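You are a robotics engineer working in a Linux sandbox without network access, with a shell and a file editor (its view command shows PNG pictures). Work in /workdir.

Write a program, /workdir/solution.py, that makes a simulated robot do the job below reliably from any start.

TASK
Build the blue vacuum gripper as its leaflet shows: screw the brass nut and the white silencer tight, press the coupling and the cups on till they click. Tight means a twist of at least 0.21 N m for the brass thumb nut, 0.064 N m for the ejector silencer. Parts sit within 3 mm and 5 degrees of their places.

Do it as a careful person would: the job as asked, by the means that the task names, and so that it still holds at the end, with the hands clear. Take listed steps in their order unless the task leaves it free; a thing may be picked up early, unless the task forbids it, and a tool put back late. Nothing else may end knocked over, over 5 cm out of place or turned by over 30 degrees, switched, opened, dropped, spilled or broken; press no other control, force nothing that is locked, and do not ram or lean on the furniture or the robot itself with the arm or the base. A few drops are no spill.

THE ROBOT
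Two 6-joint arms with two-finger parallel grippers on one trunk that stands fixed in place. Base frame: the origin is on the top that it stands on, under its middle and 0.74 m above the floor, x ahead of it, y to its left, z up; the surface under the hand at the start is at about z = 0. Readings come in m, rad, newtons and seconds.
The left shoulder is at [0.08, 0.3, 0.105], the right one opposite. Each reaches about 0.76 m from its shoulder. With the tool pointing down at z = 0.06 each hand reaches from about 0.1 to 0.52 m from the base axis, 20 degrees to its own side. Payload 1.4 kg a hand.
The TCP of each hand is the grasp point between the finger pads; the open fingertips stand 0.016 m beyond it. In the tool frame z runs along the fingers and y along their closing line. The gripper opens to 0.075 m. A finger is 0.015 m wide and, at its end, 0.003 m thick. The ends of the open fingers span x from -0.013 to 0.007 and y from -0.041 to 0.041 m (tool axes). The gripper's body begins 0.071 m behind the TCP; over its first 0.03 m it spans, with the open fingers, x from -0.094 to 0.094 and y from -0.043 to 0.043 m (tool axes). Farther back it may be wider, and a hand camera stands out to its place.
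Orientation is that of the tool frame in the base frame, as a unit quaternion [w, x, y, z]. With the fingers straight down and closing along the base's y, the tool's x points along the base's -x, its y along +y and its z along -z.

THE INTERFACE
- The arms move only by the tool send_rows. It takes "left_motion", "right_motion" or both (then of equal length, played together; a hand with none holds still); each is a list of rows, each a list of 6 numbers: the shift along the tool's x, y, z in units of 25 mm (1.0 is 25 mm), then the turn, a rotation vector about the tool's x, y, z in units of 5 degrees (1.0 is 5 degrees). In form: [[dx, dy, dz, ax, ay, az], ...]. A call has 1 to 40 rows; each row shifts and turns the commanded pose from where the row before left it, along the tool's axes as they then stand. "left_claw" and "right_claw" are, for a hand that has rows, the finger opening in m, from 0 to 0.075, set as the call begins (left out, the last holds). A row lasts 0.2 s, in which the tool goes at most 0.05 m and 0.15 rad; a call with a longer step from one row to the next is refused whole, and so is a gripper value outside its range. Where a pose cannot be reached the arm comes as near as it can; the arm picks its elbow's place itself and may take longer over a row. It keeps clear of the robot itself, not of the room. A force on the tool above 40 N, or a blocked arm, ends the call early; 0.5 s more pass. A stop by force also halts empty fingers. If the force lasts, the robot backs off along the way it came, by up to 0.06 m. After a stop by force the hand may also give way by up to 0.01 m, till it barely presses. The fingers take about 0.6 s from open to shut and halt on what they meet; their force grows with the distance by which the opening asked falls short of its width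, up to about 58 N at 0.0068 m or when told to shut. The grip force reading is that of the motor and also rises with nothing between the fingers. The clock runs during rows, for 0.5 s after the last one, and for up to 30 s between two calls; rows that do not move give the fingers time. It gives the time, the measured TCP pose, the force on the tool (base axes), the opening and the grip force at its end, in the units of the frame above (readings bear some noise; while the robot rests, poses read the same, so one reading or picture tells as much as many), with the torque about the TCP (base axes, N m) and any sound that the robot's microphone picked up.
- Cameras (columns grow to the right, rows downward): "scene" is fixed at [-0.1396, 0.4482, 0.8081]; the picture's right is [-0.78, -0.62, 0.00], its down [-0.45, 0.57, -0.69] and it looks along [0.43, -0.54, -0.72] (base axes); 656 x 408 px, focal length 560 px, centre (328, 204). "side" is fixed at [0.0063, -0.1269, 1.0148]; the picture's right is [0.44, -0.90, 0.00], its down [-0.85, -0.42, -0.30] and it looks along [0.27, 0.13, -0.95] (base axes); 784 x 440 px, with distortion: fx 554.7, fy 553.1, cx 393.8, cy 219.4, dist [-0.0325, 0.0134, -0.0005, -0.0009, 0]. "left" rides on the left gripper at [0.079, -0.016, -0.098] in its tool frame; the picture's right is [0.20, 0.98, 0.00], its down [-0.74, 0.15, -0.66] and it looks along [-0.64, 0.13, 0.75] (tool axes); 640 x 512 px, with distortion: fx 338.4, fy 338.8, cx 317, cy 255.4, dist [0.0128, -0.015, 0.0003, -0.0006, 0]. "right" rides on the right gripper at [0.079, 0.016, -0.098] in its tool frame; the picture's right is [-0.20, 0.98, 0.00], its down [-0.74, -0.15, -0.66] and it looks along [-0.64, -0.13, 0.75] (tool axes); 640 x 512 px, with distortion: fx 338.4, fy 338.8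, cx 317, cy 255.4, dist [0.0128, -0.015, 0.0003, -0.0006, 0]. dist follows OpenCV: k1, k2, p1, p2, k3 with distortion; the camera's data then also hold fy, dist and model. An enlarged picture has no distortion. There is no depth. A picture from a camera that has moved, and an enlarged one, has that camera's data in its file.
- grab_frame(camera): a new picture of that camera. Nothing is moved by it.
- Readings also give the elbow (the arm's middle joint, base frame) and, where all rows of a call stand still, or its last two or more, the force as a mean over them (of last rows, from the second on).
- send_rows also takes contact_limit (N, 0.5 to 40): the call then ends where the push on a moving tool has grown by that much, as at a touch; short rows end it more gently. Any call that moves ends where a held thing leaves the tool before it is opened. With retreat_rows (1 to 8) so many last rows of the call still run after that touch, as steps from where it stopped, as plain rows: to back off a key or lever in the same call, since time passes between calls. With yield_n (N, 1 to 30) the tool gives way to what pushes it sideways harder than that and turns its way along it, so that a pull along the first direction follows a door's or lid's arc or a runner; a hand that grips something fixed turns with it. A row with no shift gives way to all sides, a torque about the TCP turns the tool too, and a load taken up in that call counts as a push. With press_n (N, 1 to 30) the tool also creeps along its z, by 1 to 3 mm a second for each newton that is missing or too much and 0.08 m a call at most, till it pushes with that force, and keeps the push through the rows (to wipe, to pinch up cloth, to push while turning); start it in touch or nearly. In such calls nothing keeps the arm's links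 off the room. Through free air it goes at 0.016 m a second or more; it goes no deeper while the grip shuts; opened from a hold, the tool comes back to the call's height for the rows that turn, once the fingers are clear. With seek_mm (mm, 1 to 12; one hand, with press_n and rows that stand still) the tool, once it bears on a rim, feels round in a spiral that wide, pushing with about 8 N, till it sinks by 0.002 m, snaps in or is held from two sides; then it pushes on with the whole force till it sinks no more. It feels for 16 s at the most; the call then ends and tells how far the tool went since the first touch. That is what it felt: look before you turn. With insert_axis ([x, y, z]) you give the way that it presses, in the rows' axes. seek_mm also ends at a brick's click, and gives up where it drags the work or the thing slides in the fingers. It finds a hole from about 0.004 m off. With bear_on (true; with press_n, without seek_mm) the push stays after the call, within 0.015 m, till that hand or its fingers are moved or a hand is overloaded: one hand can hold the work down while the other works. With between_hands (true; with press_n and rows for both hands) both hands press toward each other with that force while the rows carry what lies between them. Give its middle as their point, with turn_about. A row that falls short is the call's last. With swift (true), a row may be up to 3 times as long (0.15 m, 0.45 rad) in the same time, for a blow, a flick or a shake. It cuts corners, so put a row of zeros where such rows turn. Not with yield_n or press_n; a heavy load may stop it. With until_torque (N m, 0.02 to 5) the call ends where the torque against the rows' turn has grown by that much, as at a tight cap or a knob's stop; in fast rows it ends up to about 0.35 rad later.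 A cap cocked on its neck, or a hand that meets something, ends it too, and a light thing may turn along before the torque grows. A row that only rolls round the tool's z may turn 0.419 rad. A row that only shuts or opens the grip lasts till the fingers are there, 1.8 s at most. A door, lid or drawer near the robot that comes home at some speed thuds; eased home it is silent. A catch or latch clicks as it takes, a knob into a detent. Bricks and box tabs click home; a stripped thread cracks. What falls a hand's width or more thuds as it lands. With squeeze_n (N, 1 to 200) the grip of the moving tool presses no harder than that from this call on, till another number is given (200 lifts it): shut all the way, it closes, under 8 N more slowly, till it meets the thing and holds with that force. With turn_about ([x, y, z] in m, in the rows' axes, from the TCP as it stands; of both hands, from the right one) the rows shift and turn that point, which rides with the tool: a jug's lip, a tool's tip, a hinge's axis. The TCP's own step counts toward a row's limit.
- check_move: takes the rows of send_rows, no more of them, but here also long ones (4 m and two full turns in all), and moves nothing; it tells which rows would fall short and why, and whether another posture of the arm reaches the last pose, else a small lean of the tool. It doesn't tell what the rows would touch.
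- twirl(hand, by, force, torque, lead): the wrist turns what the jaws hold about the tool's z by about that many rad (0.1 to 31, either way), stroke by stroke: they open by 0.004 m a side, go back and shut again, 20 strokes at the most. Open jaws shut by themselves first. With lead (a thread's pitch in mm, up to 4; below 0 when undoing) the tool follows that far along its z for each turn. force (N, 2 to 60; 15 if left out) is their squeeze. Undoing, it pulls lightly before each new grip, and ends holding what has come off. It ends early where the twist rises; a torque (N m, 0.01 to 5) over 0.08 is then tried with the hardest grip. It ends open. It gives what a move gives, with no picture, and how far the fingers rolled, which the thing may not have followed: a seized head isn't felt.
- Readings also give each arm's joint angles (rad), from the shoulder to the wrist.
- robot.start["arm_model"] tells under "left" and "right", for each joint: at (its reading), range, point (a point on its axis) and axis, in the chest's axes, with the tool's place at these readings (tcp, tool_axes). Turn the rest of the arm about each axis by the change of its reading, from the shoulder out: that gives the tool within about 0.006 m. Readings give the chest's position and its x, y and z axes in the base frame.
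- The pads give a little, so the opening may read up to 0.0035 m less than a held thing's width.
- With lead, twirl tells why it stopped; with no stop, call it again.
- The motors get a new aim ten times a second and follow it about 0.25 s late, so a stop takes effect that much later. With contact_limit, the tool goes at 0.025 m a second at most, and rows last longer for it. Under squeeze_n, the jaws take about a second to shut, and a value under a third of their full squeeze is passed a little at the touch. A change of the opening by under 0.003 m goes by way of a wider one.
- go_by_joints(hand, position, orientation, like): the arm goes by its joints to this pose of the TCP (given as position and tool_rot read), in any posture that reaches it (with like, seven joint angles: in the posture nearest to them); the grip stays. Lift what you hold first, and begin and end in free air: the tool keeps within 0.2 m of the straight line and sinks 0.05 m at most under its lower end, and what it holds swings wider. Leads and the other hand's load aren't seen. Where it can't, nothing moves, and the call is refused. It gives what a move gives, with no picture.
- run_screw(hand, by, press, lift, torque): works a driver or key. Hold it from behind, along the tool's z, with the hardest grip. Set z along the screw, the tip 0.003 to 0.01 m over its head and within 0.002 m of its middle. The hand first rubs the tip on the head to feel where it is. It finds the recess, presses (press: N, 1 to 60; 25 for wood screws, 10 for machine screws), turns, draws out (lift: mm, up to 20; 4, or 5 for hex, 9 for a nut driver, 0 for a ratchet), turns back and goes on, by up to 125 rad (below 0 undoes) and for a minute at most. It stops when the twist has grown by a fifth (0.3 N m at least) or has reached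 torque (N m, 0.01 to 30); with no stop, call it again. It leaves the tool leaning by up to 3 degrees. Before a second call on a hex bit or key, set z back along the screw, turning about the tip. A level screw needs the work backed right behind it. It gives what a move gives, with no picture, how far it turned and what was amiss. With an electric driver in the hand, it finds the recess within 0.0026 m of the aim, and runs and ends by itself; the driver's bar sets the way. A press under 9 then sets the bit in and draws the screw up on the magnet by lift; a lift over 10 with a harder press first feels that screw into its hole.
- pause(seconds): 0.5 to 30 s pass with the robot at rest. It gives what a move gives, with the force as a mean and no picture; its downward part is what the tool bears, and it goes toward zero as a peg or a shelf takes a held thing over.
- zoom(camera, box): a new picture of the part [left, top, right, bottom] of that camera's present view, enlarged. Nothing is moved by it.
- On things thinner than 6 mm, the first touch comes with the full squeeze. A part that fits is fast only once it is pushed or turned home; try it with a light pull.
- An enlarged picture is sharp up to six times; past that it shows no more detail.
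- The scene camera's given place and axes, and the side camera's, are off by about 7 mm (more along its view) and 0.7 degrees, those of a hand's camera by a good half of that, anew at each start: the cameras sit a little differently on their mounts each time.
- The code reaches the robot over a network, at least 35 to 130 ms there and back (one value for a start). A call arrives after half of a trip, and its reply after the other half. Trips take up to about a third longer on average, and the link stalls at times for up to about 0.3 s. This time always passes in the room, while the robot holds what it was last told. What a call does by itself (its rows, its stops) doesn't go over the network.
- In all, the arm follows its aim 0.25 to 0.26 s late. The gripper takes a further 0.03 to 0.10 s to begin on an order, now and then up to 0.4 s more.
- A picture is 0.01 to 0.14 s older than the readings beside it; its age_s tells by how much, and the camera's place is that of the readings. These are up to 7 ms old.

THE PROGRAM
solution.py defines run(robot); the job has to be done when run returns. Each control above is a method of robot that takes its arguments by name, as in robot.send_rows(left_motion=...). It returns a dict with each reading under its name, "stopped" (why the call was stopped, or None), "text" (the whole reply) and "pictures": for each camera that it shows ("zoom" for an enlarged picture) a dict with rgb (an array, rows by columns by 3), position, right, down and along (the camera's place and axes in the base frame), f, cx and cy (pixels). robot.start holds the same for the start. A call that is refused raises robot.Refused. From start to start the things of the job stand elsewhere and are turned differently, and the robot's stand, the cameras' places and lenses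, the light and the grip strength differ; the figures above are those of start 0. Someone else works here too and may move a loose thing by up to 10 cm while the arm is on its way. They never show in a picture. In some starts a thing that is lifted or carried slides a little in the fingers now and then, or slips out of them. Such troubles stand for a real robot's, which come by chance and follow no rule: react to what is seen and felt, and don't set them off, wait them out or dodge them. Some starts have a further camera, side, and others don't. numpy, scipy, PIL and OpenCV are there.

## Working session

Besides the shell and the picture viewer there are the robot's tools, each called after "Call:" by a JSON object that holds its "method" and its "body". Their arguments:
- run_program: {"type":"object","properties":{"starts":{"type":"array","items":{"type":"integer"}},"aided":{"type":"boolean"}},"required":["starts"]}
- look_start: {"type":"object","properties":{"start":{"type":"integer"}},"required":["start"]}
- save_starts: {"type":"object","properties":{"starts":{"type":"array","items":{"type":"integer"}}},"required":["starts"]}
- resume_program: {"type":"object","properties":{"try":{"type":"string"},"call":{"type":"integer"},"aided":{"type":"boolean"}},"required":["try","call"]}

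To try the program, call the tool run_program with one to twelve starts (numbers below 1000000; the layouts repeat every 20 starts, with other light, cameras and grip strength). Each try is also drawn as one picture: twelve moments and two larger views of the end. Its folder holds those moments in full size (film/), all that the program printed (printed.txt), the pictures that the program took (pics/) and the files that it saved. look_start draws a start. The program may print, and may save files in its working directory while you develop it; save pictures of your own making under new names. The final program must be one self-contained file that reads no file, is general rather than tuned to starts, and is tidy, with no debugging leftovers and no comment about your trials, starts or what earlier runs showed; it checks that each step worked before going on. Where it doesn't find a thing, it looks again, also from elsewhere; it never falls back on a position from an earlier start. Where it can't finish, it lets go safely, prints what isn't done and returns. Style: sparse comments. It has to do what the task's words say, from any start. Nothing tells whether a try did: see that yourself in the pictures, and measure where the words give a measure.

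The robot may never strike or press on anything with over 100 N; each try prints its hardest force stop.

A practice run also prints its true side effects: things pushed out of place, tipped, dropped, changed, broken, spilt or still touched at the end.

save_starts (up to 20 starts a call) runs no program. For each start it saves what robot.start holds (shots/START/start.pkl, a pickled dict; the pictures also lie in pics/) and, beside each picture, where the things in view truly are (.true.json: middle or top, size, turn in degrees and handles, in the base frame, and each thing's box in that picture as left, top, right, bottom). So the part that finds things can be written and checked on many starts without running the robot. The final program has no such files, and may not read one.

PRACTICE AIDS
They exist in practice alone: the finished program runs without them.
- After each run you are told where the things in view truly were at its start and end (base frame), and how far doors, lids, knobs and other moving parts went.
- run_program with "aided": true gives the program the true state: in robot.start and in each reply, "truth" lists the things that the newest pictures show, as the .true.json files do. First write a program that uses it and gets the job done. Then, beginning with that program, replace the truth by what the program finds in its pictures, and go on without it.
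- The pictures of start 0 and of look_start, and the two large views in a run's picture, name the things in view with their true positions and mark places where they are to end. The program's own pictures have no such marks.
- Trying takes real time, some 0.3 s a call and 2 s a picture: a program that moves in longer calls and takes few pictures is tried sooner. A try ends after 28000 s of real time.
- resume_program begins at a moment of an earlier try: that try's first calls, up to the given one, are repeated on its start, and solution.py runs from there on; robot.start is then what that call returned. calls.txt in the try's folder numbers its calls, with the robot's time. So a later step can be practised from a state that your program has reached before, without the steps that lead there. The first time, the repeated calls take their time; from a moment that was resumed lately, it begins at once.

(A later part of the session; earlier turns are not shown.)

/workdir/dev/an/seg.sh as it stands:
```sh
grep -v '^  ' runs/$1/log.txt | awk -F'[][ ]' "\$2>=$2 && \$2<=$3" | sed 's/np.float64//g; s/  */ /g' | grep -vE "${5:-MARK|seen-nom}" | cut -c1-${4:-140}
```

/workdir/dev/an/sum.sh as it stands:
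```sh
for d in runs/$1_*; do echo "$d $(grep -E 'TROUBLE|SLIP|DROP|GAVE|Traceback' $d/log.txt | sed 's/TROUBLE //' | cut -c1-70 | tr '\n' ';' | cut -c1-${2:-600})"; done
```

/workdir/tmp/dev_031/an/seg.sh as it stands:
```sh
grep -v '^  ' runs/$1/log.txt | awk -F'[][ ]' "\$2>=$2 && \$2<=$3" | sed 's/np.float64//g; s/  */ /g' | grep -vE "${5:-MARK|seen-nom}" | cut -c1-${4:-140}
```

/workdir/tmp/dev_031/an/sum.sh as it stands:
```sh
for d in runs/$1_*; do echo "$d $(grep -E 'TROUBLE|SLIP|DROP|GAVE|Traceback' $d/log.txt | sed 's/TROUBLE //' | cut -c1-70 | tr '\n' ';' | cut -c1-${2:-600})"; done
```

Call:
{"method": "run_program", "body": {"starts": [148,149,150,151,152,153,154,155,156,157,158,159]}}

```text
start 148: the program ran to its end; ended at 886 s after 429 calls; force stops 0; side effects: none; picture: runs/033_start148/film.png
truly, at the start (base frame, m): cup stem middle [0.473, 0.132, 0.024], turned 150.0 degrees; cup stem middle [0.085, -0.151, 0.024], turned -138.0 degrees; cup stem middle [0.311, 0.121, 0.024], turned 137.0 degrees; cup stem middle [0.429, -0.265, 0.024], turned -61.0 degrees; clamp plate middle [0.282, -0.41, 0.005], turned -109.0 degrees; brass thumb nut middle [0.137, -0.2, 0.008], turned 74.0 degrees; ejector silencer middle [0.22, -0.313, 0.015], turned -12.0 degrees; hose coupling middle [0.159, -0.38, 0.012], turned 158.0 degrees; suction cup middle [0.226, 0.119, 0.012], turned 40.0 degrees; suction cup middle [0.335, -0.29, 0.012], turned -143.0 degrees; suction cup middle [0.162, -0.08, 0.012], turned 106.0 degrees; suction cup middle [0.192, -0.024, 0.012], turned 7.0 degrees; pump diaphragm middle [0.418, 0.305, 0.007], turned -90.0 degrees; inlet filter middle [0.415, 0.23, 0.02], turned -90.0 degrees; valve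 plate middle [0.31, 0.308, 0.005], turned -90.0 degrees; blue pump head middle [0.31, 0.22, 0.013], turned -90.0 degrees
truly, at the end (base frame, m): cup stem middle [0.273, -0.2, 0.055], turned 106.0 degrees; cup stem middle [0.307, -0.11, 0.055], turned -153.0 degrees; cup stem middle [0.273, -0.11, 0.055], turned -85.0 degrees; cup stem middle [0.307, -0.2, 0.055], turned -153.0 degrees; clamp plate middle [0.29, -0.154, 0.053], turned 90.0 degrees; brass thumb nut middle [0.29, -0.155, 0.065], turned 127.0 degrees; ejector silencer middle [0.29, -0.241, 0.062], turned 121.0 degrees; hose coupling middle [0.29, -0.069, 0.059], turned -171.0 degrees; suction cup middle [0.273, -0.2, 0.083], turned 25.0 degrees; suction cup middle [0.273, -0.11, 0.083], turned -68.0 degrees; suction cup middle [0.307, -0.2, 0.083], turned 60.0 degrees; suction cup middle [0.307, -0.11, 0.083], turned -40.0 degrees; link pipe middle [0.185, 0.475, 0.013], turned -90.0 degrees; pump drive middle [0.29, 0.475, 0.05], turned -90.0 degrees; green lens middle [0.12, -0.555, 0.028], turned -90.0 degrees; black thumb nut middle [0.185, 0.308, 0.008], turned -90.0 degrees
The gripper is built.

start 149: the program ran to its end; ended at 965 s after 450 calls; force stops 0; side effects: none; picture: runs/033_start149/film.png
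truly, at the start (base frame, m): cup stem middle [0.207, 0.027, 0.024], turned 155.0 degrees; cup stem middle [0.439, 0.061, 0.024], turned 12.0 degrees; cup stem middle [0.439, 0.251, 0.024], turned -22.0 degrees; cup stem middle [0.361, -0.189, 0.024], turned -59.0 degrees; clamp plate middle [0.358, -0.368, 0.005], turned 74.0 degrees; brass thumb nut middle [0.388, 0.234, 0.008], turned 158.0 degrees; ejector silencer middle [0.475, 0.146, 0.015], turned 124.0 degrees; hose coupling middle [0.166, -0.127, 0.012], turned -92.0 degrees; suction cup middle [0.479, -0.067, 0.012], turned -149.0 degrees; suction cup middle [0.309, -0.227, 0.012], turned -110.0 degrees; suction cup middle [0.238, -0.169, 0.012], turned -58.0 degrees; suction cup middle [0.45, -0.166, 0.012], turned -140.0 degrees; blue pump head middle [0.36, 0.32, 0.013], turned -90.0 degrees; inlet filter middle [0.465, 0.33, 0.02], turned -90.0 degrees; valve plate middle [0.36, 0.408, 0.005], turned -90.0 degrees; pump diaphragm middle [0.468, 0.405, 0.007], turned -90.0 degrees
truly, at the end (base frame, m): cup stem middle [0.323, -0.1, 0.055], turned 171.0 degrees; cup stem middle [0.323, -0.01, 0.055], turned -6.0 degrees; cup stem middle [0.357, -0.01, 0.055], turned 98.0 degrees; cup stem middle [0.357, -0.1, 0.055], turned -29.0 degrees; clamp plate middle [0.34, -0.054, 0.053], turned 90.0 degrees; brass thumb nut middle [0.34, -0.055, 0.065], turned 148.0 degrees; ejector silencer middle [0.34, -0.141, 0.062], turned -117.0 degrees; hose coupling middle [0.34, 0.031, 0.059], turned 148.0 degrees; suction cup middle [0.323, -0.1, 0.083], turned 92.0 degrees; suction cup middle [0.357, -0.01, 0.083], turned -109.0 degrees; suction cup middle [0.357, -0.1, 0.083], turned -103.0 degrees; suction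 cup middle [0.323, -0.01, 0.083], turned -80.0 degrees; green lens middle [0.17, -0.455, 0.028], turned -90.0 degrees; red bulb middle [0.08, -0.455, 0.014], turned -90.0 degrees; terminal housing middle [0.11, -0.545, 0.026], turned -90.0 degrees; top cover middle [0.21, -0.555, 0.008], turned -90.0 degrees
The gripper is built.

start 150: the program ran to its end; ended at 809 s after 405 calls; force stops 0; side effects: none; picture: runs/033_start150/film.png
truly, at the start (base frame, m): cup stem middle [0.419, 0.041, 0.024], turned -129.0 degrees; cup stem middle [0.474, -0.2, 0.024], turned 0.0 degrees; cup stem middle [0.205, 0.102, 0.024], turned -75.0 degrees; cup stem middle [0.181, -0.052, 0.024], turned 35.0 degrees; clamp plate middle [0.343, -0.336, 0.005], turned 19.0 degrees; brass thumb nut middle [0.357, -0.222, 0.008], turned -86.0 degrees; ejector silencer middle [0.102, -0.001, 0.015], turned -95.0 degrees; hose coupling middle [0.434, -0.182, 0.012], turned 161.0 degrees; suction cup middle [0.269, 0.187, 0.012], turned -158.0 degrees; suction cup middle [0.454, 0.238, 0.012], turned -139.0 degrees; suction cup middle [0.463, -0.302, 0.012], turned 159.0 degrees; suction cup middle [0.176, -0.176, 0.012], turned 122.0 degrees; blue pump head middle [0.36, 0.32, 0.013], turned -90.0 degrees; inlet filter middle [0.465, 0.33, 0.02], turned -90.0 degrees; valve plate middle [0.36, 0.408, 0.005], turned -90.0 degrees; pump diaphragm middle [0.468, 0.405, 0.007], turned -90.0 degrees
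truly, at the end (base frame, m): cup stem middle [0.323, -0.01, 0.055], turned 66.0 degrees; cup stem middle [0.323, -0.1, 0.055], turned -15.0 degrees; cup stem middle [0.357, -0.01, 0.055], turned 30.0 degrees; cup stem middle [0.357, -0.1, 0.055], turned 5.0 degrees; clamp plate middle [0.339, -0.054, 0.053], turned 90.0 degrees; brass thumb nut middle [0.34, -0.055, 0.065], turned -23.0 degrees; ejector silencer middle [0.34, -0.141, 0.062], turned -36.0 degrees; hose coupling middle [0.34, 0.031, 0.059], turned -95.0 degrees; suction cup middle [0.323, -0.01, 0.083], turned 82.0 degrees; suction cup middle [0.357, -0.01, 0.083], turned -109.0 degrees; suction cup middle [0.357, -0.1, 0.083], turned -171.0 degrees; suction cup middle [0.323, -0.1, 0.083], turned 137.0 degrees; green lens middle [0.17, -0.455, 0.028], turned -90.0 degrees; red bulb middle [0.08, -0.455, 0.014], turned -90.0 degrees; black thumb nut middle [0.235, 0.408, 0.008], turned -90.0 degrees; black thumb nut middle [0.235, 0.465, 0.008], turned -90.0 degrees
The gripper is built.

start 151: the program ran to its end; ended at 864 s after 414 calls; force stops 0; side effects: none; picture: runs/033_start151/film.png
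truly, at the start (base frame, m): cup stem middle [0.392, -0.015, 0.024], turned -140.0 degrees; cup stem middle [0.078, -0.053, 0.024], turned -144.0 degrees; cup stem middle [0.165, 0.125, 0.024], turned 84.0 degrees; cup stem middle [0.399, -0.229, 0.024], turned -89.0 degrees; clamp plate middle [0.23, -0.297, 0.005], turned -101.0 degrees; brass thumb nut middle [0.379, -0.163, 0.008], turned -160.0 degrees; ejector silencer middle [0.145, -0.01, 0.015], turned 169.0 degrees; hose coupling middle [0.174, -0.109, 0.012], turned -137.0 degrees; suction cup middle [0.471, 0.184, 0.012], turned 4.0 degrees; suction cup middle [0.209, 0.041, 0.012], turned 64.0 degrees; suction cup middle [0.34, -0.289, 0.012], turned 101.0 degrees; suction cup middle [0.406, -0.28, 0.012], turned -26.0 degrees; inlet filter middle [0.415, 0.28, 0.02], turned -90.0 degrees; pump diaphragm middle [0.418, 0.355, 0.007], turned -90.0 degrees; blue pump head middle [0.31, 0.27, 0.013], turned -90.0 degrees; valve plate middle [0.31, 0.358, 0.005], turned -90.0 degrees
truly, at the end (base frame, m): cup stem middle [0.273, -0.06, 0.055], turned 161.0 degrees; cup stem middle [0.273, -0.15, 0.055], turned -129.0 degrees; cup stem middle [0.307, -0.15, 0.055], turned -51.0 degrees; cup stem middle [0.307, -0.06, 0.055], turned -122.0 degrees; clamp plate middle [0.289, -0.104, 0.053], turned -90.0 degrees; brass thumb nut middle [0.29, -0.105, 0.065], turned -128.0 degrees; ejector silencer middle [0.29, -0.191, 0.062], turned -161.0 degrees; hose coupling middle [0.29, -0.019, 0.059], turned -153.0 degrees; suction cup middle [0.273, -0.15, 0.083], turned -11.0 degrees; suction cup middle [0.307, -0.15, 0.083], turned 34.0 degrees; suction cup middle [0.273, -0.06, 0.083], turned 131.0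 degrees; suction cup middle [0.307, -0.06, 0.083], turned -101.0 degrees; green lens middle [0.12, -0.505, 0.028], turned -90.0 degrees; black thumb nut middle [0.185, 0.415, 0.008], turned -90.0 degrees; link pipe middle [0.185, 0.525, 0.013], turned -90.0 degrees; black thumb nut middle [0.185, 0.358, 0.008], turned -90.0 degrees
The gripper is built.

start 152: the program ran to its end; ended at 898 s after 434 calls; force stops 0; side effects: none; picture: runs/033_start152/film.png
truly, at the start (base frame, m): cup stem middle [0.373, -0.016, 0.024], turned 98.0 degrees; cup stem middle [0.412, 0.17, 0.024], turned -172.0 degrees; cup stem middle [0.305, -0.19, 0.024], turned -108.0 degrees; cup stem middle [0.179, 0.192, 0.024], turned -154.0 degrees; clamp plate middle [0.294, -0.286, 0.005], turned -95.0 degrees; brass thumb nut middle [0.129, -0.143, 0.008], turned -22.0 degrees; ejector silencer middle [0.11, -0.23, 0.015], turned 153.0 degrees; hose coupling middle [0.165, 0.009, 0.012], turned 138.0 degrees; suction cup middle [0.224, 0.121, 0.012], turned -16.0 degrees; suction cup middle [0.158, -0.083, 0.012], turned -129.0 degrees; suction cup middle [0.359, -0.273, 0.012], turned 75.0 degrees; suction cup middle [0.374, -0.124, 0.012], turned 179.0 degrees; inlet filter middle [0.415, 0.33, 0.02], turned -90.0 degrees; blue pump head middle [0.31, 0.32, 0.013], turned -90.0 degrees; pump diaphragm middle [0.418, 0.405, 0.007], turned -90.0 degrees; valve plate middle [0.31, 0.408, 0.005], turned -90.0 degrees
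truly, at the end (base frame, m): cup stem middle [0.273, -0.1, 0.055], turned 23.0 degrees; cup stem middle [0.273, -0.01, 0.055], turned 143.0 degrees; cup stem middle [0.307, -0.1, 0.055], turned -63.0 degrees; cup stem middle [0.307, -0.01, 0.055], turned -95.0 degrees; clamp plate middle [0.289, -0.054, 0.053], turned -90.0 degrees; brass thumb nut middle [0.29, -0.055, 0.065], turned 18.0 degrees; ejector silencer middle [0.29, -0.141, 0.062], turned 25.0 degrees; hose coupling middle [0.29, 0.031, 0.059], turned 108.0 degrees; suction cup middle [0.273, -0.01, 0.083], turned 61.0 degrees; suction cup middle [0.307, -0.1, 0.083], turned 171.0 degrees; suction cup middle [0.307, -0.01, 0.083], turned 43.0 degrees; suction cup middle [0.273, -0.1, 0.083], turned 178.0 degrees; green lens middle [0.12, -0.455, 0.028], turned -90.0 degrees; black thumb nut middle [0.185, 0.465, 0.008], turned -90.0 degrees; black thumb nut middle [0.185, 0.408, 0.008], turned -90.0 degrees; top cover middle [0.16, -0.555, 0.008], turned -90.0 degrees
The gripper is built.

start 153: the program ran to its end; ended at 823 s after 412 calls; force stops 0; side effects: none; picture: runs/033_start153/film.png
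truly, at the start (base frame, m): cup stem middle [0.276, 0.207, 0.024], turned 20.0 degrees; cup stem middle [0.123, -0.102, 0.024], turned -111.0 degrees; cup stem middle [0.431, 0.064, 0.024], turned -174.0 degrees; cup stem middle [0.197, 0.09, 0.024], turned 114.0 degrees; clamp plate middle [0.349, -0.27, 0.005], turned -155.0 degrees; brass thumb nut middle [0.182, -0.277, 0.008], turned 61.0 degrees; ejector silencer middle [0.203, -0.029, 0.015], turned -46.0 degrees; hose coupling middle [0.105, 0.062, 0.012], turned 96.0 degrees; suction cup middle [0.479, 0.193, 0.012], turned 100.0 degrees; suction cup middle [0.226, -0.141, 0.012], turned 5.0 degrees; suction cup middle [0.169, -0.116, 0.012], turned -53.0 degrees; suction cup middle [0.254, 0.09, 0.012], turned -19.0 degrees; blue pump head middle [0.36, 0.32, 0.013], turned -90.0 degrees; inlet filter middle [0.465, 0.33, 0.02], turned -90.0 degrees; valve plate middle [0.36, 0.408, 0.005], turned -90.0 degrees; pump diaphragm middle [0.468, 0.405, 0.007], turned -90.0 degrees
truly, at the end (base frame, m): cup stem middle [0.357, -0.01, 0.055], turned 79.0 degrees; cup stem middle [0.357, -0.1, 0.055], turned -157.0 degrees; cup stem middle [0.323, -0.01, 0.055], turned -175.0 degrees; cup stem middle [0.323, -0.1, 0.055], turned 115.0 degrees; clamp plate middle [0.34, -0.054, 0.053], turned -90.0 degrees; brass thumb nut middle [0.34, -0.055, 0.065], turned 173.0 degrees; ejector silencer middle [0.34, -0.141, 0.062], turned 5.0 degrees; hose coupling middle [0.34, 0.031, 0.059], turned 156.0 degrees; suction cup middle [0.357, -0.01, 0.083], turned 115.0 degrees; suction cup middle [0.357, -0.1, 0.083], turned -41.0 degrees; suction cup middle [0.323, -0.01, 0.083], turned -127.0 degrees; suction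 cup middle [0.323, -0.1, 0.083], turned -79.0 degrees; green lens middle [0.17, -0.455, 0.028], turned -90.0 degrees; black thumb nut middle [0.235, 0.408, 0.008], turned -90.0 degrees; red bulb middle [0.08, -0.455, 0.014], turned -90.0 degrees; terminal housing middle [0.11, -0.545, 0.026], turned -90.0 degrees
The gripper is built.

start 154: the program ran to its end; ended at 892 s after 422 calls; force stops 0; side effects: none; picture: runs/033_start154/film.png
truly, at the start (base frame, m): cup stem middle [0.477, 0.18, 0.024], turned -107.0 degrees; cup stem middle [0.123, -0.045, 0.024], turned -122.0 degrees; cup stem middle [0.483, 0.077, 0.024], turned -23.0 degrees; cup stem middle [0.501, 0.224, 0.024], turned 75.0 degrees; clamp plate middle [0.439, -0.288, 0.005], turned -103.0 degrees; brass thumb nut middle [0.275, -0.343, 0.008], turned -143.0 degrees; ejector silencer middle [0.447, -0.103, 0.015], turned -123.0 degrees; hose coupling middle [0.262, -0.077, 0.012], turned -92.0 degrees; suction cup middle [0.296, 0.077, 0.012], turned -95.0 degrees; suction cup middle [0.179, -0.061, 0.012], turned -22.0 degrees; suction cup middle [0.199, -0.148, 0.012], turned 103.0 degrees; suction cup middle [0.23, 0.003, 0.012], turned 51.0 degrees; blue pump head middle [0.36, 0.32, 0.013], turned -90.0 degrees; inlet filter middle [0.465, 0.33, 0.02], turned -90.0 degrees; valve plate middle [0.36, 0.408, 0.005], turned -90.0 degrees; pump diaphragm middle [0.468, 0.405, 0.007], turned -90.0 degrees
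truly, at the end (base frame, m): cup stem middle [0.357, -0.01, 0.055], turned 29.0 degrees; cup stem middle [0.356, -0.1, 0.055], turned -167.0 degrees; cup stem middle [0.323, -0.01, 0.055], turned -9.0 degrees; cup stem middle [0.323, -0.1, 0.055], turned 44.0 degrees; clamp plate middle [0.339, -0.055, 0.053], turned -90.0 degrees; brass thumb nut middle [0.34, -0.055, 0.065], turned -41.0 degrees; ejector silencer middle [0.34, -0.141, 0.062], turned -113.0 degrees; hose coupling middle [0.34, 0.031, 0.059], turned 43.0 degrees; suction cup middle [0.356, -0.1, 0.083], turned 115.0 degrees; suction cup middle [0.323, -0.01, 0.083], turned -112.0 degrees; suction cup middle [0.357, -0.01, 0.083], turned 73.0 degrees; suction cup middle [0.323, -0.1, 0.083], turned 21.0 degrees; green lens middle [0.17, -0.455, 0.028], turned -90.0 degrees; black thumb nut middle [0.235, 0.408, 0.008], turned -90.0 degrees; red bulb middle [0.08, -0.455, 0.014], turned -90.0 degrees; black thumb nut middle [0.235, 0.465, 0.008], turned -90.0 degrees
The gripper is built.

start 155: the program ran to its end; ended at 819 s after 395 calls; force stops 0; side effects: none; picture: runs/033_start155/film.png
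truly, at the start (base frame, m): cup stem middle [0.242, -0.112, 0.024], turned -27.0 degrees; cup stem middle [0.475, 0.187, 0.024], turned -116.0 degrees; cup stem middle [0.424, 0.038, 0.024], turned 85.0 degrees; cup stem middle [0.256, 0.042, 0.024], turned -87.0 degrees; clamp plate middle [0.349, -0.231, 0.005], turned 106.0 degrees; brass thumb nut middle [0.242, -0.265, 0.008], turned 27.0 degrees; ejector silencer middle [0.172, -0.163, 0.015], turned -51.0 degrees; hose coupling middle [0.144, -0.048, 0.012], turned 19.0 degrees; suction cup middle [0.22, 0.088, 0.012], turned -152.0 degrees; suction cup middle [0.461, 0.092, 0.012], turned 50.0 degrees; suction cup middle [0.443, -0.104, 0.012], turned 108.0 degrees; suction cup middle [0.383, -0.368, 0.012], turned -77.0 degrees; blue pump head middle [0.36, 0.32, 0.013], turned -90.0 degrees; inlet filter middle [0.465, 0.33, 0.02], turned -90.0 degrees; valve plate middle [0.36, 0.408, 0.005], turned -90.0 degrees; pump diaphragm middle [0.468, 0.405, 0.007], turned -90.0 degrees
truly, at the end (base frame, m): cup stem middle [0.357, -0.1, 0.055], turned -42.0 degrees; cup stem middle [0.357, -0.01, 0.055], turned 18.0 degrees; cup stem middle [0.323, -0.01, 0.055], turned 85.0 degrees; cup stem middle [0.323, -0.1, 0.055], turned -73.0 degrees; clamp plate middle [0.34, -0.054, 0.053], turned -90.0 degrees; brass thumb nut middle [0.34, -0.055, 0.065], turned 83.0 degrees; ejector silencer middle [0.34, -0.141, 0.062], turned 24.0 degrees; hose coupling middle [0.34, 0.031, 0.059], turned 5.0 degrees; suction cup middle [0.357, -0.1, 0.083], turned 133.0 degrees; suction cup middle [0.323, -0.01, 0.083], turned -174.0 degrees; suction cup middle [0.323, -0.1, 0.083], turned 79.0 degrees; suction cup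 middle [0.357, -0.01, 0.083], turned -106.0 degrees; green lens middle [0.17, -0.455, 0.028], turned -90.0 degrees; red bulb middle [0.08, -0.455, 0.014], turned -90.0 degrees; terminal housing middle [0.11, -0.545, 0.026], turned -90.0 degrees; top cover middle [0.21, -0.555, 0.008], turned -90.0 degrees
The gripper is built.

start 156: the program ran to its end; ended at 779 s after 401 calls; force stops 0; side effects: none; picture: runs/033_start156/film.png
truly, at the start (base frame, m): cup stem middle [0.242, -0.117, 0.024], turned -112.0 degrees; cup stem middle [0.458, -0.151, 0.024], turned 20.0 degrees; cup stem middle [0.214, -0.171, 0.024], turned 23.0 degrees; cup stem middle [0.442, -0.047, 0.024], turned 40.0 degrees; clamp plate middle [0.387, -0.34, 0.005], turned -114.0 degrees; brass thumb nut middle [0.286, 0.003, 0.008], turned 81.0 degrees; ejector silencer middle [0.211, 0.075, 0.015], turned 50.0 degrees; hose coupling middle [0.192, -0.078, 0.012], turned -157.0 degrees; suction cup middle [0.281, -0.337, 0.012], turned -165.0 degrees; suction cup middle [0.478, 0.042, 0.012], turned -71.0 degrees; suction cup middle [0.194, -0.213, 0.012], turned -3.0 degrees; suction cup middle [0.148, -0.095, 0.012], turned -91.0 degrees; valve plate middle [0.36, 0.308, 0.005], turned -90.0 degrees; inlet filter middle [0.465, 0.23, 0.02], turned -90.0 degrees; pump diaphragm middle [0.468, 0.305, 0.007], turned -90.0 degrees; blue pump head middle [0.36, 0.22, 0.013], turned -90.0 degrees
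truly, at the end (base frame, m): cup stem middle [0.323, -0.11, 0.055], turned -128.0 degrees; cup stem middle [0.357, -0.2, 0.055], turned 110.0 degrees; cup stem middle [0.357, -0.11, 0.055], turned -9.0 degrees; cup stem middle [0.323, -0.2, 0.055], turned -171.0 degrees; clamp plate middle [0.339, -0.155, 0.053], turned -90.0 degrees; brass thumb nut middle [0.34, -0.155, 0.065], turned 97.0 degrees; ejector silencer middle [0.34, -0.241, 0.062], turned 103.0 degrees; hose coupling middle [0.34, -0.069, 0.059], turned 157.0 degrees; suction cup middle [0.357, -0.2, 0.083], turned -166.0 degrees; suction cup middle [0.357, -0.11, 0.083], turned -101.0 degrees; suction cup middle [0.323, -0.2, 0.083], turned -5.0 degrees; suction cup middle [0.323, -0.11, 0.083], turned -106.0 degrees; link pipe middle [0.235, 0.475, 0.013], turned -90.0 degrees; black thumb nut middle [0.235, 0.365, 0.008], turned -90.0 degrees; green lens middle [0.17, -0.555, 0.028], turned -90.0 degrees; black thumb nut middle [0.235, 0.308, 0.008], turned -90.0 degrees
The gripper is built.

start 157: the program ran to its end; ended at 826 s after 410 calls; force stops 0; side effects: none; picture: runs/033_start157/film.png
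truly, at the start (base frame, m): cup stem middle [0.262, 0.076, 0.024], turned 65.0 degrees; cup stem middle [0.106, -0.023, 0.024], turned 8.0 degrees; cup stem middle [0.248, 0.033, 0.024], turned 154.0 degrees; cup stem middle [0.249, -0.079, 0.024], turned -107.0 degrees; clamp plate middle [0.331, -0.257, 0.005], turned -71.0 degrees; brass thumb nut middle [0.236, 0.128, 0.008], turned -122.0 degrees; ejector silencer middle [0.304, 0.111, 0.015], turned -34.0 degrees; hose coupling middle [0.181, -0.238, 0.012], turned 170.0 degrees; suction cup middle [0.431, 0.056, 0.012], turned -46.0 degrees; suction cup middle [0.18, -0.117, 0.012], turned -169.0 degrees; suction cup middle [0.161, -0.058, 0.012], turned 95.0 degrees; suction cup middle [0.408, -0.197, 0.012], turned -116.0 degrees; blue pump head middle [0.36, 0.32, 0.013], turned -90.0 degrees; inlet filter middle [0.465, 0.33, 0.02], turned -90.0 degrees; valve plate middle [0.36, 0.408, 0.005], turned -90.0 degrees; pump diaphragm middle [0.468, 0.405, 0.007], turned -90.0 degrees
truly, at the end (base frame, m): cup stem middle [0.323, -0.01, 0.055], turned 153.0 degrees; cup stem middle [0.357, -0.01, 0.055], turned -128.0 degrees; cup stem middle [0.356, -0.1, 0.055], turned 152.0 degrees; cup stem middle [0.322, -0.1, 0.055], turned -122.0 degrees; clamp plate middle [0.34, -0.055, 0.053], turned 90.0 degrees; brass thumb nut middle [0.34, -0.055, 0.065], turned 162.0 degrees; ejector silencer middle [0.339, -0.141, 0.062], turned -99.0 degrees; hose coupling middle [0.34, 0.031, 0.059], turned 124.0 degrees; suction cup middle [0.322, -0.1, 0.083], turned 4.0 degrees; suction cup middle [0.323, -0.01, 0.083], turned 84.0 degrees; suction cup middle [0.357, -0.01, 0.083], turned 49.0 degrees; suction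 cup middle [0.356, -0.1, 0.083], turned -147.0 degrees; green lens middle [0.17, -0.455, 0.028], turned -90.0 degrees; red bulb middle [0.08, -0.455, 0.014], turned -90.0 degrees; black thumb nut middle [0.235, 0.408, 0.008], turned -90.0 degrees; terminal housing middle [0.11, -0.545, 0.026], turned -90.0 degrees
The gripper is built.

start 158: the program ran to its end; ended at 884 s after 416 calls; force stops 0; side effects: none; picture: runs/033_start158/film.png
truly, at the start (base frame, m): cup stem middle [0.227, 0.12, 0.024], turned 49.0 degrees; cup stem middle [0.403, -0.027, 0.024], turned 148.0 degrees; cup stem middle [0.327, 0.213, 0.024], turned -104.0 degrees; cup stem middle [0.171, -0.062, 0.024], turned 120.0 degrees; clamp plate middle [0.305, -0.294, 0.005], turned -21.0 degrees; brass thumb nut middle [0.136, -0.22, 0.008], turned 71.0 degrees; ejector silencer middle [0.275, 0.155, 0.015], turned -134.0 degrees; hose coupling middle [0.436, -0.357, 0.012], turned 84.0 degrees; suction cup middle [0.087, -0.098, 0.012], turned 73.0 degrees; suction cup middle [0.141, -0.013, 0.012], turned -26.0 degrees; suction cup middle [0.419, -0.212, 0.012], turned -144.0 degrees; suction cup middle [0.151, -0.16, 0.012], turned 100.0 degrees; inlet filter middle [0.415, 0.28, 0.02], turned -90.0 degrees; pump diaphragm middle [0.418, 0.355, 0.007], turned -90.0 degrees; blue pump head middle [0.31, 0.27, 0.013], turned -90.0 degrees; valve plate middle [0.31, 0.358, 0.005], turned -90.0 degrees
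truly, at the end (base frame, m): cup stem middle [0.273, -0.06, 0.055], turned -57.0 degrees; cup stem middle [0.306, -0.15, 0.055], turned 72.0 degrees; cup stem middle [0.273, -0.15, 0.055], turned 150.0 degrees; cup stem middle [0.307, -0.06, 0.055], turned 104.0 degrees; clamp plate middle [0.29, -0.104, 0.053], turned 90.0 degrees; brass thumb nut middle [0.29, -0.105, 0.065], turned -67.0 degrees; ejector silencer middle [0.289, -0.191, 0.062], turned 15.0 degrees; hose coupling middle [0.29, -0.019, 0.059], turned -157.0 degrees; suction cup middle [0.273, -0.06, 0.083], turned 29.0 degrees; suction cup middle [0.306, -0.15, 0.083], turned -87.0 degrees; suction cup middle [0.272, -0.15, 0.083], turned 169.0 degrees; suction cup middle [0.307, -0.06, 0.083], turned 100.0 degrees; green lens middle [0.12, -0.505, 0.028], turned -90.0 degrees; black thumb nut middle [0.185, 0.358, 0.008], turned -90.0 degrees; link pipe middle [0.185, 0.525, 0.013], turned -90.0 degrees; pump drive middle [0.29, 0.525, 0.05], turned -90.0 degrees
The gripper is built.

start 159: the program ran to its end; ended at 842 s after 413 calls; force stops 0; side effects: none; picture: runs/033_start159/film.png
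truly, at the start (base frame, m): cup stem middle [0.227, -0.093, 0.024], turned -37.0 degrees; cup stem middle [0.195, 0.018, 0.024], turned -139.0 degrees; cup stem middle [0.426, -0.28, 0.024], turned 133.0 degrees; cup stem middle [0.448, 0.103, 0.024], turned -95.0 degrees; clamp plate middle [0.384, -0.424, 0.005], turned -11.0 degrees; brass thumb nut middle [0.184, -0.254, 0.008], turned -148.0 degrees; ejector silencer middle [0.209, -0.187, 0.015], turned 107.0 degrees; hose coupling middle [0.134, -0.252, 0.012], turned 37.0 degrees; suction cup middle [0.377, -0.313, 0.012], turned -153.0 degrees; suction cup middle [0.279, 0.004, 0.012], turned 54.0 degrees; suction cup middle [0.164, -0.034, 0.012], turned 98.0 degrees; suction cup middle [0.472, -0.05, 0.012], turned -7.0 degrees; valve plate middle [0.36, 0.308, 0.005], turned -90.0 degrees; pump diaphragm middle [0.468, 0.305, 0.007], turned -90.0 degrees; inlet filter middle [0.465, 0.23, 0.02], turned -90.0 degrees; blue pump head middle [0.36, 0.22, 0.013], turned -90.0 degrees
truly, at the end (base frame, m): cup stem middle [0.357, -0.11, 0.055], turned -53.0 degrees; cup stem middle [0.323, -0.11, 0.055], turned -123.0 degrees; cup stem middle [0.357, -0.2, 0.055], turned 133.0 degrees; cup stem middle [0.323, -0.2, 0.055], turned -126.0 degrees; clamp plate middle [0.339, -0.155, 0.053], turned 90.0 degrees; brass thumb nut middle [0.34, -0.155, 0.065], turned -60.0 degrees; ejector silencer middle [0.34, -0.241, 0.062], turned 164.0 degrees; hose coupling middle [0.34, -0.069, 0.059], turned -154.0 degrees; suction cup middle [0.323, -0.2, 0.083], turned -121.0 degrees; suction cup middle [0.323, -0.11, 0.083], turned -6.0 degrees; suction cup middle [0.357, -0.11, 0.083], turned 8.0 degrees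; suction cup middle [0.357, -0.2, 0.083], turned -128.0 degrees; green lens middle [0.17, -0.555, 0.028], turned -90.0 degrees; black thumb nut middle [0.235, 0.308, 0.008], turned -90.0 degrees; red bulb middle [0.08, -0.555, 0.014], turned -90.0 degrees; amber bulb middle [0.0, -0.555, 0.014], turned -90.0 degrees
The gripper is built.
```

```bash
cd /workdir; cp solution.py tmp/sol_033.py; mkdir -p tmp/dev_033; cp dev/p*.py tmp/dev_033/; sh dev/an/sum.sh 033; python dev/an/pecks.py 033 | tail -20; grep -h " stir " runs/033_*/log.txt | cut -c1-100 | head -40; grep -c crack runs/033_*/texts.txt | grep -v ':0'
```

```text
runs/033_start148 [355 #150] the right arm was stopped: stopped in row 3 (right hand): t;
runs/033_start149 
runs/033_start150 
runs/033_start151 
runs/033_start152 
runs/033_start153 [671 #324] the cup is not where it was seen;
runs/033_start154 
runs/033_start155 
runs/033_start156 
runs/033_start157 [683 #322] the cup is not where it was seen;
runs/033_start158 
runs/033_start159 
stem right 30 pecks [19  9  2] last mean [0.2 0.2 5.6] sd [0.5 0.4 1.1]
stem left 18 pecks [12  4  1  1] last mean [-0.2 -0.4  5.6] sd [0.6 0.6 2.1]
plate right 12 pecks [0 2 7 3] last mean [ 0.1  0.1 12.5] sd [0.5 0.4 1.8]
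nut right 12 pecks [7 3 0 2] last mean [ 0.2 -0.1  7.1] sd [0.6 0.9 0.6]
silencer right 12 pecks [11  1] last mean [0.4 0.4 3.8] sd [0.5 0.5 1.1]
coupling right 8 pecks [7 1] last mean [0.1 0.3 6.9] sd [0.3 0.4 0.6]
coupling left 4 pecks [4] last mean [ 0.2 -0.4  6.5] sd [0.4 0.5 0.2]
cup right 42 pecks [40  2] last mean [0.1 0.2 2.5] sd [0.4 0.4 1.6]
cup left 6 pecks [5 1] last mean [ 0.1 -0.3  3.8] sd [0.8 0.5 2.7]
[319 #132] stir stem miss [ 3.3 -2.7 10.8]mm F [-1.   0.5 -0.7] 
[811 #380] stir cup miss [-0.2  0.1  0.9]mm F [   0. -700.  700.]mm 
[203 #77] stir stem miss [-0.7  0.9  5.6]mm F [-1.6  3.1 -1.2] 
[720 #353] stir cup miss [ 1.2 -0.9  4.1]mm F [ 0.6 -1.   0.5] 
[261 #114] stir stem miss [-0.5  1.4 10.2]mm F [-0.1 -0.7  3. ] 
[308 #140] stir plate miss [-0.5  0.2 23.3]mm F [-1.  -1.7 -2.3] 
[809 #385] stir cup miss [-0.4  0.7  1.9]mm F [-0.6 -1.5 -0.4] 
[850 #406] stir cup miss [-0.2  0.4  1.4]mm F [-1.3  1.2 -2.2] snap
[535 #253] stir silencer miss [-0.4  0.8  3.3]mm F [-1.1  0.1  1.3] 
[705 #341] stir cup miss [-0.3  0.2  0.2]mm F [-700. -600. -500.]mm snap
[176 #60] stir stem miss [ 0.  -0.6  4.4]mm F [-2.4  3.3 -1.5] 
[852 #396] stir cup miss [0.5 0.9 2.2]mm F [2.8 2.2 1. ] 
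[769 #366] stir cup miss [-1.4 -0.   1. ]mm F [ 1.2 -0.8 -0.5] snap
[135 #51] stir stem miss [-1.7 -0.2 11.1]mm F [0.1 0.  4.6] 
[140 #53] stir stem miss [-1.5  1.1 11. ]mm F [-1.4 -0.8  3.4] 
[541 #253] stir silencer miss [1.5 2.5 6.5]mm F [-0.4 -0.5  5. ] 
```

View /workdir/runs/033_start158/film.png

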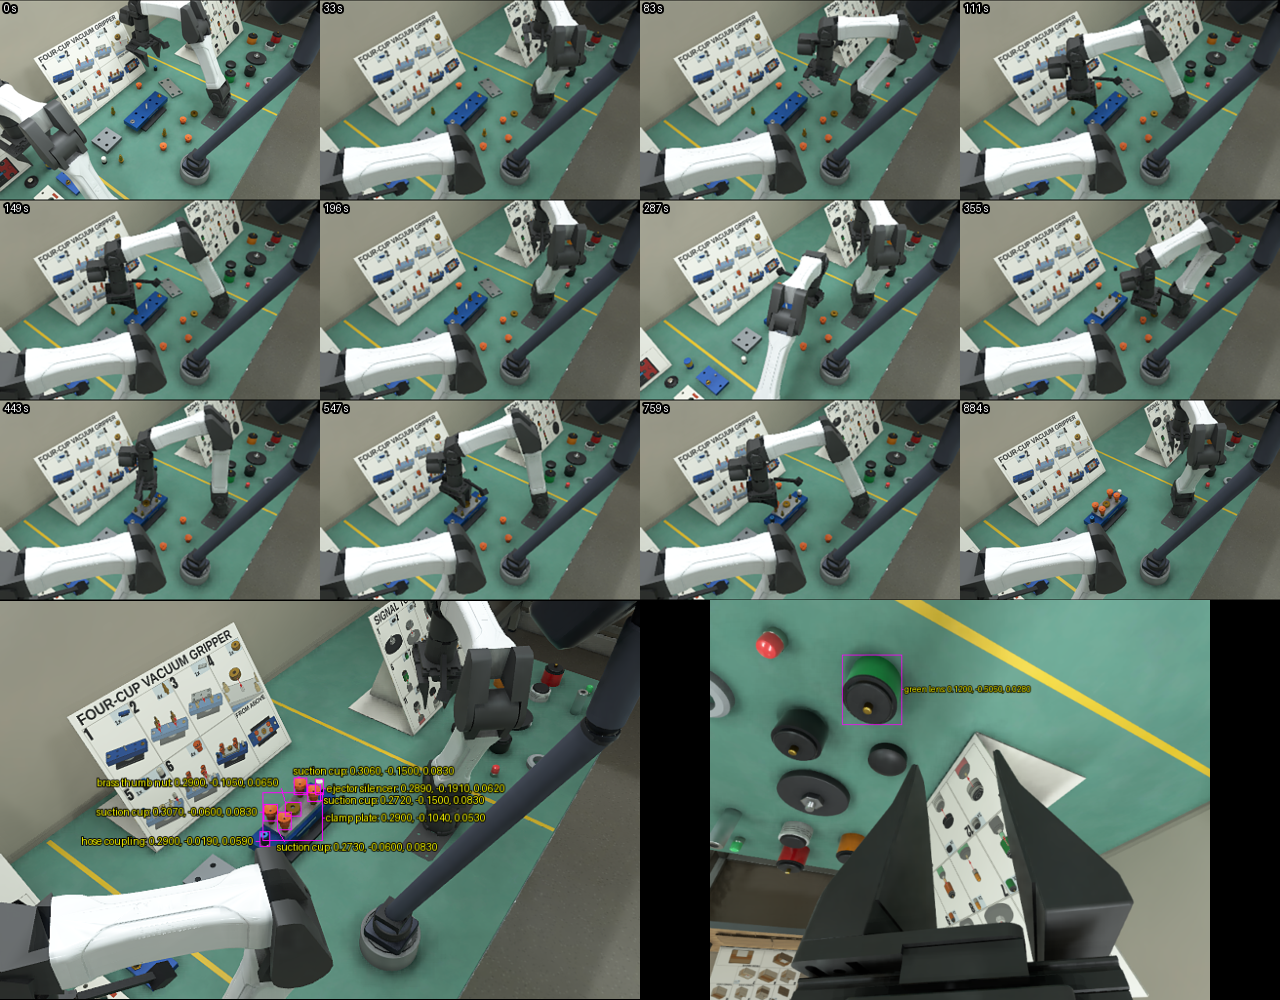

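```bash
cd /workdir; sh dev/an/seg.sh 033_start148 335 400 190 'eased|moved' | head -50; grep -E "^#150 " runs/033_start148/texts.txt | cut -c1-500; grep -B3 -A3 "stir stem miss \[ 3.3" runs/033_start148/log.txt | cut -c1-170
```

```text
[341 #143] part plate [0.84] 196 [ 282.4 -410.3 2.4]mm [-0.5 4.8 4.3 -1.4 4. 3.5]
[341 #144] observe right 53 ['cup0', 'rac0', 'sil0', 'nut0', 'cou0', 'cup0', 'cup0', 'cup0', 'pla0']
[351 #148] in tool [-0.3 -0. -0.1 0.9 0. 3.6]
[355 #150] TROUBLE the right arm was stopped: stopped in row 3 (right hand): the held thing left the tool; the commanded pose is now the measured one
[356 #151] MARK plate
[360 #154] observe right 83 ['cup0', 'rac0', 'sil0', 'nut0', 'cou0', 'cup0', 'cup0', 'cup0', 'pla0']
[360 #154] PLAN plate direct [ 280.8 -411.7 4. ]mm right 5.6 tilt 0 None
[370 #157] part plate [0.83] 194 [ 281.7 -410.2 2.4]mm [ 0.9 1.6 2.9 -0.7 2.1 -2.6]
[370 #158] observe right 82 ['cup0', 'rac0', 'sil0', 'nut0', 'cou0', 'cup0', 'cup0', 'cup0', 'pla0']
[376 #160] in tool [ 0.1 -0.1 0.1 2.8 -4.3 -1.7]
[379 #163] held plate [0.77, 0.76, 0.77] 2 167 [ 0.4 0.2 18.3]mm [-0.4 0.2 -0.2 1.7 1.7 -1.9] axis [4.6 1.7]
[391 #167] held plate [0.26, 0.95, 0.95] 2 207 [ 0.4 0.1 21. ]mm [ 0. -0. 2.7 -1.2 -7.8 2.2] axis [12.4 0.5]
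[391 #167] body right 0 0 [ 0.68 -0.43 -0.25 0. 0. 0. ]
[391 #167] align plate [ 0.2 -0.7 34.9 7.3 3.3 3.8]
[394 #169] held plate [0.92, 0.92, 0.92] 2 200 [ 0.4 0.1 21.1]mm [ 0. 0. 0.02 -0.82 0.62 0.08] axis [11.8 -0.3]
[394 #169] body right 0 0 [ 0.29 -0.35 -0.24 0. 0. 0. ]
[394 #169] align plate [ 0.4 0.7 33.5 -2.8 4.9 -5. ]
[398 #170] peck plate [0. 0. 0.]mm miss [-0.2 0.2 22.3]mm F [-200. 0. -700.]mm 
#150 send_rows {'right_motion': 3} right joints allow a turn about the tool's z of: [0.873, -3.491] | stopped in row 3 (right hand): the held thing left the tool; the commanded pose is now the measured one
  [316 #131]   eased [  2.5  -1.5   8.  -15.1  -8.6  -1.7] F [ 2.5 -5.4  1.5] e [ 3.   7.2 13.4 -2.9  0.6  5.1] None
[316 #131] peck stem [0. 0. 0.]mm miss [ 2.8 -2.  11.1]mm F [ 2.5 -5.4  1.5] 
  [319 #132]   eased [  1.5  -1.1   7.7 -18.   -9.7  -2.8] F [-1.   0.5 -0.7] e [ 1.6 15.8 -4.   8.9  0.6  4.7] None
[319 #132] stir stem miss [ 3.3 -2.7 10.8]mm F [-1.   0.5 -0.7] 
  [322 #133]   eased [-0.2  0.1  2.6 -9.5 -0.4 -3.7] F [ 3.4 -6.9  1.5] e [  1.2  12.  -13.5  10.5   5.4   2.5] None
[322 #133] peck stem [0. 0. 0.]mm miss [-0.2 -0.3  5.7]mm F [ 3.4 -6.9  1.5] 
  [324 #134]   eased [-0.4  0.7 -1.5 -6.9  0.2 -3.6] F [-2.1  4.4 -1.3] e [  1.   32.1 -16.7  50.1   4.3   2.3] None
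```

```bash
cd /workdir; sh dev/an/seg.sh 033_start148 344 380 170 'xxx' | grep -v observe | head -40; for f in runs/03[013]_*/log.txt; do grep -E "held plate" $f | sed -E 's/.* \[ *([-0-9.]+) +([-0-9.]+) +([-0-9.]+) *\]mm.*/\3/' | tr '\n' ' '; echo -n '| '; done; echo
```

```text
[351 #148] in tool [-0.3 -0. -0.1 0.9 0. 3.6]
[355 #150] TROUBLE the right arm was stopped: stopped in row 3 (right hand): the held thing left the tool; the commanded pose is now the measured one
[356 #151] MARK plate
[360 #154] PLAN plate direct [ 280.8 -411.7 4. ]mm right 5.6 tilt 0 None
[370 #157] part plate [0.83] 194 [ 281.7 -410.2 2.4]mm [ 0.9 1.6 2.9 -0.7 2.1 -2.6]
[376 #160] in tool [ 0.1 -0.1 0.1 2.8 -4.3 -1.7]
[379 #163] held plate [0.77, 0.76, 0.77] 2 167 [ 0.4 0.2 18.3]mm [-0.4 0.2 -0.2 1.7 1.7 -1.9] axis [4.6 1.7]
19. 19.1 19.1 19.1 | 17.7 17.9 17.9 | 17.8 17.9 17.9 | 18.9 18.9 18.9 | 16.4 18.4 18.4 18.4 | 16.4 16.5 16.4 | 17.7 17.8 17.8 | 18.1 18.1 18.1 | 18.3 18.4 18.4 | 16.8 16.9 16.9 16.8 | 18.4 18.5 18.5 | 20.9 20.9 21. | 18. 18.1 18.1 | 18.9 18.9 19.1 | 21.7 21.8 21.8 | 18.5 18.6 18.5 | 17.8 18. 18. | 17.7 18. 18. | 22.2 22.4 22.4 | 18.6 18.6 18.6 | 18. 18.2 18.1 | 18.4 20.6 20.7 20.7 | 17.9 17.9 17.9 | 19.7 19.7 19.7 | 18.3 21. 21.1 | 17.4 17.6 17.6 | 17.1 17.3 17.3 | 18.7 18.8 18.8 | 18.6 18.7 18.6 | 21. 21.1 21. | 15.7 15.8 15.8 | 17.6 17.7 17.7 | 16.8 16.9 16.9 | 19.2 19.2 19.2 | 17.9 18.1 18.1 | 20.3 20.4 20.3 | 
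```

```bash
cd /workdir; awk -F'[][ ]+' '{t=$2+0; if($1!="")t=$1+0} t>=344 && t<=380' runs/033_start148/log.txt | grep -v observe | cut -c1-170; grep -h -B2 "left the tool\|slipped out" runs/0[23]*/log.txt | grep -v SLIP | grep -B2 TROUBLE | cut -c1-150 | head -40
```

```text
  [345 #145]   eased [ 1.1  1.5 -1.4  2.2  1.9  0.8] F [-1.6  0.4 -1.7] e [-7.5 -4.7 -1.9  3.7  0.6 -6.7] None
  [346 #146]   moved 2 [-0.1  0.7  0.6  2.6  1.2  2. ] F [-0.4  2.4  2.4] M [ 0.04  0.03 -0.03] w 69.7 None
  [349 #147]   eased [ 0.3  1.6 -0.5 -0.8 -0.4  0.8] F [-0.4  0.1  1. ] e [-6.3  2.5 -4.6  2.9 -0.3 -5.5] None
  [351 #148]   eased [ 0.1  0.3 -0.1 -0.3 -0.8  3.6] F [-0.5  0.3 -0.6] e [-1.2  0.4 -0.8  1.2  0.3  2.4] None
[351 #148] in tool [-0.3 -0.  -0.1  0.9  0.   3.6]
  [353 #149]   shut 28 w 55.7 26.2 F [-410.  400. -410.]mm
[355 #150] TROUBLE the right arm was stopped: stopped in row 3 (right hand): the held thing left the tool; the commanded pose is now the measured one
  [356 #151]   open 0.07 w 70.2 F [ 1.16 -0.93  0.24]
[356 #151] MARK plate
  [356 #151] travel right 2 [ 301.2 -301.4  200.7]mm
  [358 #152]   moved 2 [ 2.  -0.2 -0.4  3.   2.7  1.6] F [-1.   0.  -1.9] M [-0.01 -0.05  0.03] w 75 None
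  [360 #153]   moved 7 [-2.   0.2 -0.7  3.5 -3.2 -4.5] F [ 1.6 -0.5 -1.9] M [ 0.07 -0.06 -0.02] w 75 None
    [360 #154] blob pale plate 0 [ 280.9 -414.1    4.5]mm [0.89 0.02 1.   1.  ]
    [360 #154] blob pale rack 0 [ 513.3 -286.7    9. ]mm [1.   0.17 0.07 0.75]
    [360 #154] blob pale silencer 0 [ 218.4 -314.6   14.5]mm [0.   0.01 1.   0.48]
    [360 #154] blob orange cup 0 [ 333.9 -291.1   12. ]mm [0.97 0.01 1.   0.69]
    [360 #154] blob blue coupling 0 [ 156.8 -382.1   12. ]mm [0.92 0.   1.   1.  ]
[360 #154] PLAN plate direct [ 280.8 -411.7    4. ]mm right 5.6 tilt 0 None
  [360 #154] travel right 2 [ 280.6 -412.3   35. ]mm
  [369 #155]   moved 7 [ 0.7  1.8  1.4 -4.5  9.1  5.6] F [ 0.3 -0.4  0.9] M [0.01 0.07 0.05] w 70.1 None
  [370 #156]   moved 2 [ 0.8 -1.6  1.  -7.   3.7  2.9] F [1.1 0.9 1.9] M [ 0.01  0.01 -0.01] w 70.1 None
[370 #157] part plate [0.83] 194 [ 281.7 -410.2    2.4]mm [ 0.9  1.6  2.9 -0.7  2.1 -2.6]
    [370 #158] blob blue coupling 0 [ 155.8 -380.4   12. ]mm [0.96 0.03 1.   1.  ]
    [370 #158] blob dark coupling 0 [ 219.  -313.9   12. ]mm [0.63 0.04 1.   0.18]
  [374 #159]   moved 2 [-0.6  0.4  0.5 -0.1 -4.5 -9. ] F [-1.3 -1.4  1.9] M [0.   0.06 0.03] w 70.1 None
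  [376 #160]   eased [-0.  -0.2  0.1  3.1 -4.  -1.7] F [-0.2  0.7  0.2] e [ 4.1  0.9 -1.3  1.6  5.   2.5] None
[376 #160] in tool [ 0.1 -0.1  0.1  2.8 -4.3 -1.7]
  [378 #161]   shut 28 w 56 26.8 F [ 170. -140.   70.]mm
  [379 #162]   moved 3 [-0.8  0.6 -3.2  5.   3.6 -0. ] F [ 1.7 -0.8 -2. ] M [-0.03 -0.07 -0.03] w 56 None
[379 #163] held plate [0.77, 0.76, 0.77] 2 167 [ 0.4  0.2 18.3]mm [-0.4  0.2 -0.2  1.7  1.7 -1.9] axis [4.6 1.7]
  [379 #163] travel right 3 [ 289.7 -154.9  104.7]mm
[220 #124] held plate [np.float64(0.1), np.float64(0.33), np.float64(0.31), np.float64(0.29), np.float64(0.3)] 73 [-0.7  0.2 29.1]mm [  -1.     0.2   
  [220 #124] travel right 3 [ 338.9 -156.7  106.7]mm
[224 #125] TROUBLE the right arm was stopped: stopped in row 1 (right hand): the held thing left the tool; the commanded pose is now the measured one
--
  [85 #42]   shut 28 w 0 14.3 F [ 1.5  1.4 -0.2]
  [87 #43]   shut 28 w 0 14.6 F [2.1 2.1 0. ]
[87 #43] TROUBLE the held thing left the tool
--
  [503 #212] travel right 3 [201.9 -42.8  32.7]mm
  [505 #213]   moved 2 [-0.   1.1  0.5 -2.1 -1.7  1.9] F [ 0.  -0.3 -1.4] M [ 0.02 -0.05  0.01] w 0.4 None
[506 #214] TROUBLE the right arm was stopped: stopped in row 1 (right hand): the held thing left the tool; the commanded pose is now the measured one
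--
  [632 #275]   shut 28 w 0 15.5 F [-0.59 -0.14 -0.92]
  [633 #276]   shut 28 w 0 15.4 F [-0.84 -0.28 -0.72]
[633 #276] TROUBLE the held thing left the tool
--
  [712 #323]   shut 28 w 0.4 16.8 F [ 0.51  1.29 -0.79]
  [713 #324]   shut 28 w 0.4 16.2 F [ 0.87  1.26 -0.74]
[713 #324] TROUBLE the held thing left the tool
--
  [771 #360]   shut 28 w 0 6.7 F [-0.07 -0.46 -1.14]
  [772 #361]   shut 28 w 0 6.6 F [-0.26 -0.24 -0.94]
[772 #361] TROUBLE the held thing left the tool
--
  [841 #402]   shut 28 w 0 7.7 F [-0.32 -0.81 -0.34]
  [842 #403]   shut 28 w 0 7.8 F [-310. -730. -450.]mm
[842 #403] TROUBLE the held thing left the tool
--
[1221 #541] DROP cup [397.9 -37.8 108.4]mm body [340.  -56.3  44.3]mm
  [1225 #543]   shut 28 w 0.2 22 F [300. -90.  20.]mm
[1225 #543] TROUBLE the held thing left the tool
--
  [85 #44]   shut 28 w 0 0.1 F [-2.3 -1.7 -1.3]
  [86 #45]   shut 28 w 0 0.1 F [-2.5 -1.6 -0.9]
[86 #45] TROUBLE the held thing left the tool
--
  [610 #274]   shut 28 w 0 13.9 F [-1.44 -0.65 -0.88]
  [611 #275]   shut 28 w 0 14.4 F [-1.15 -0.87 -0.58]
[611 #275] TROUBLE the held thing left the tool
--
```

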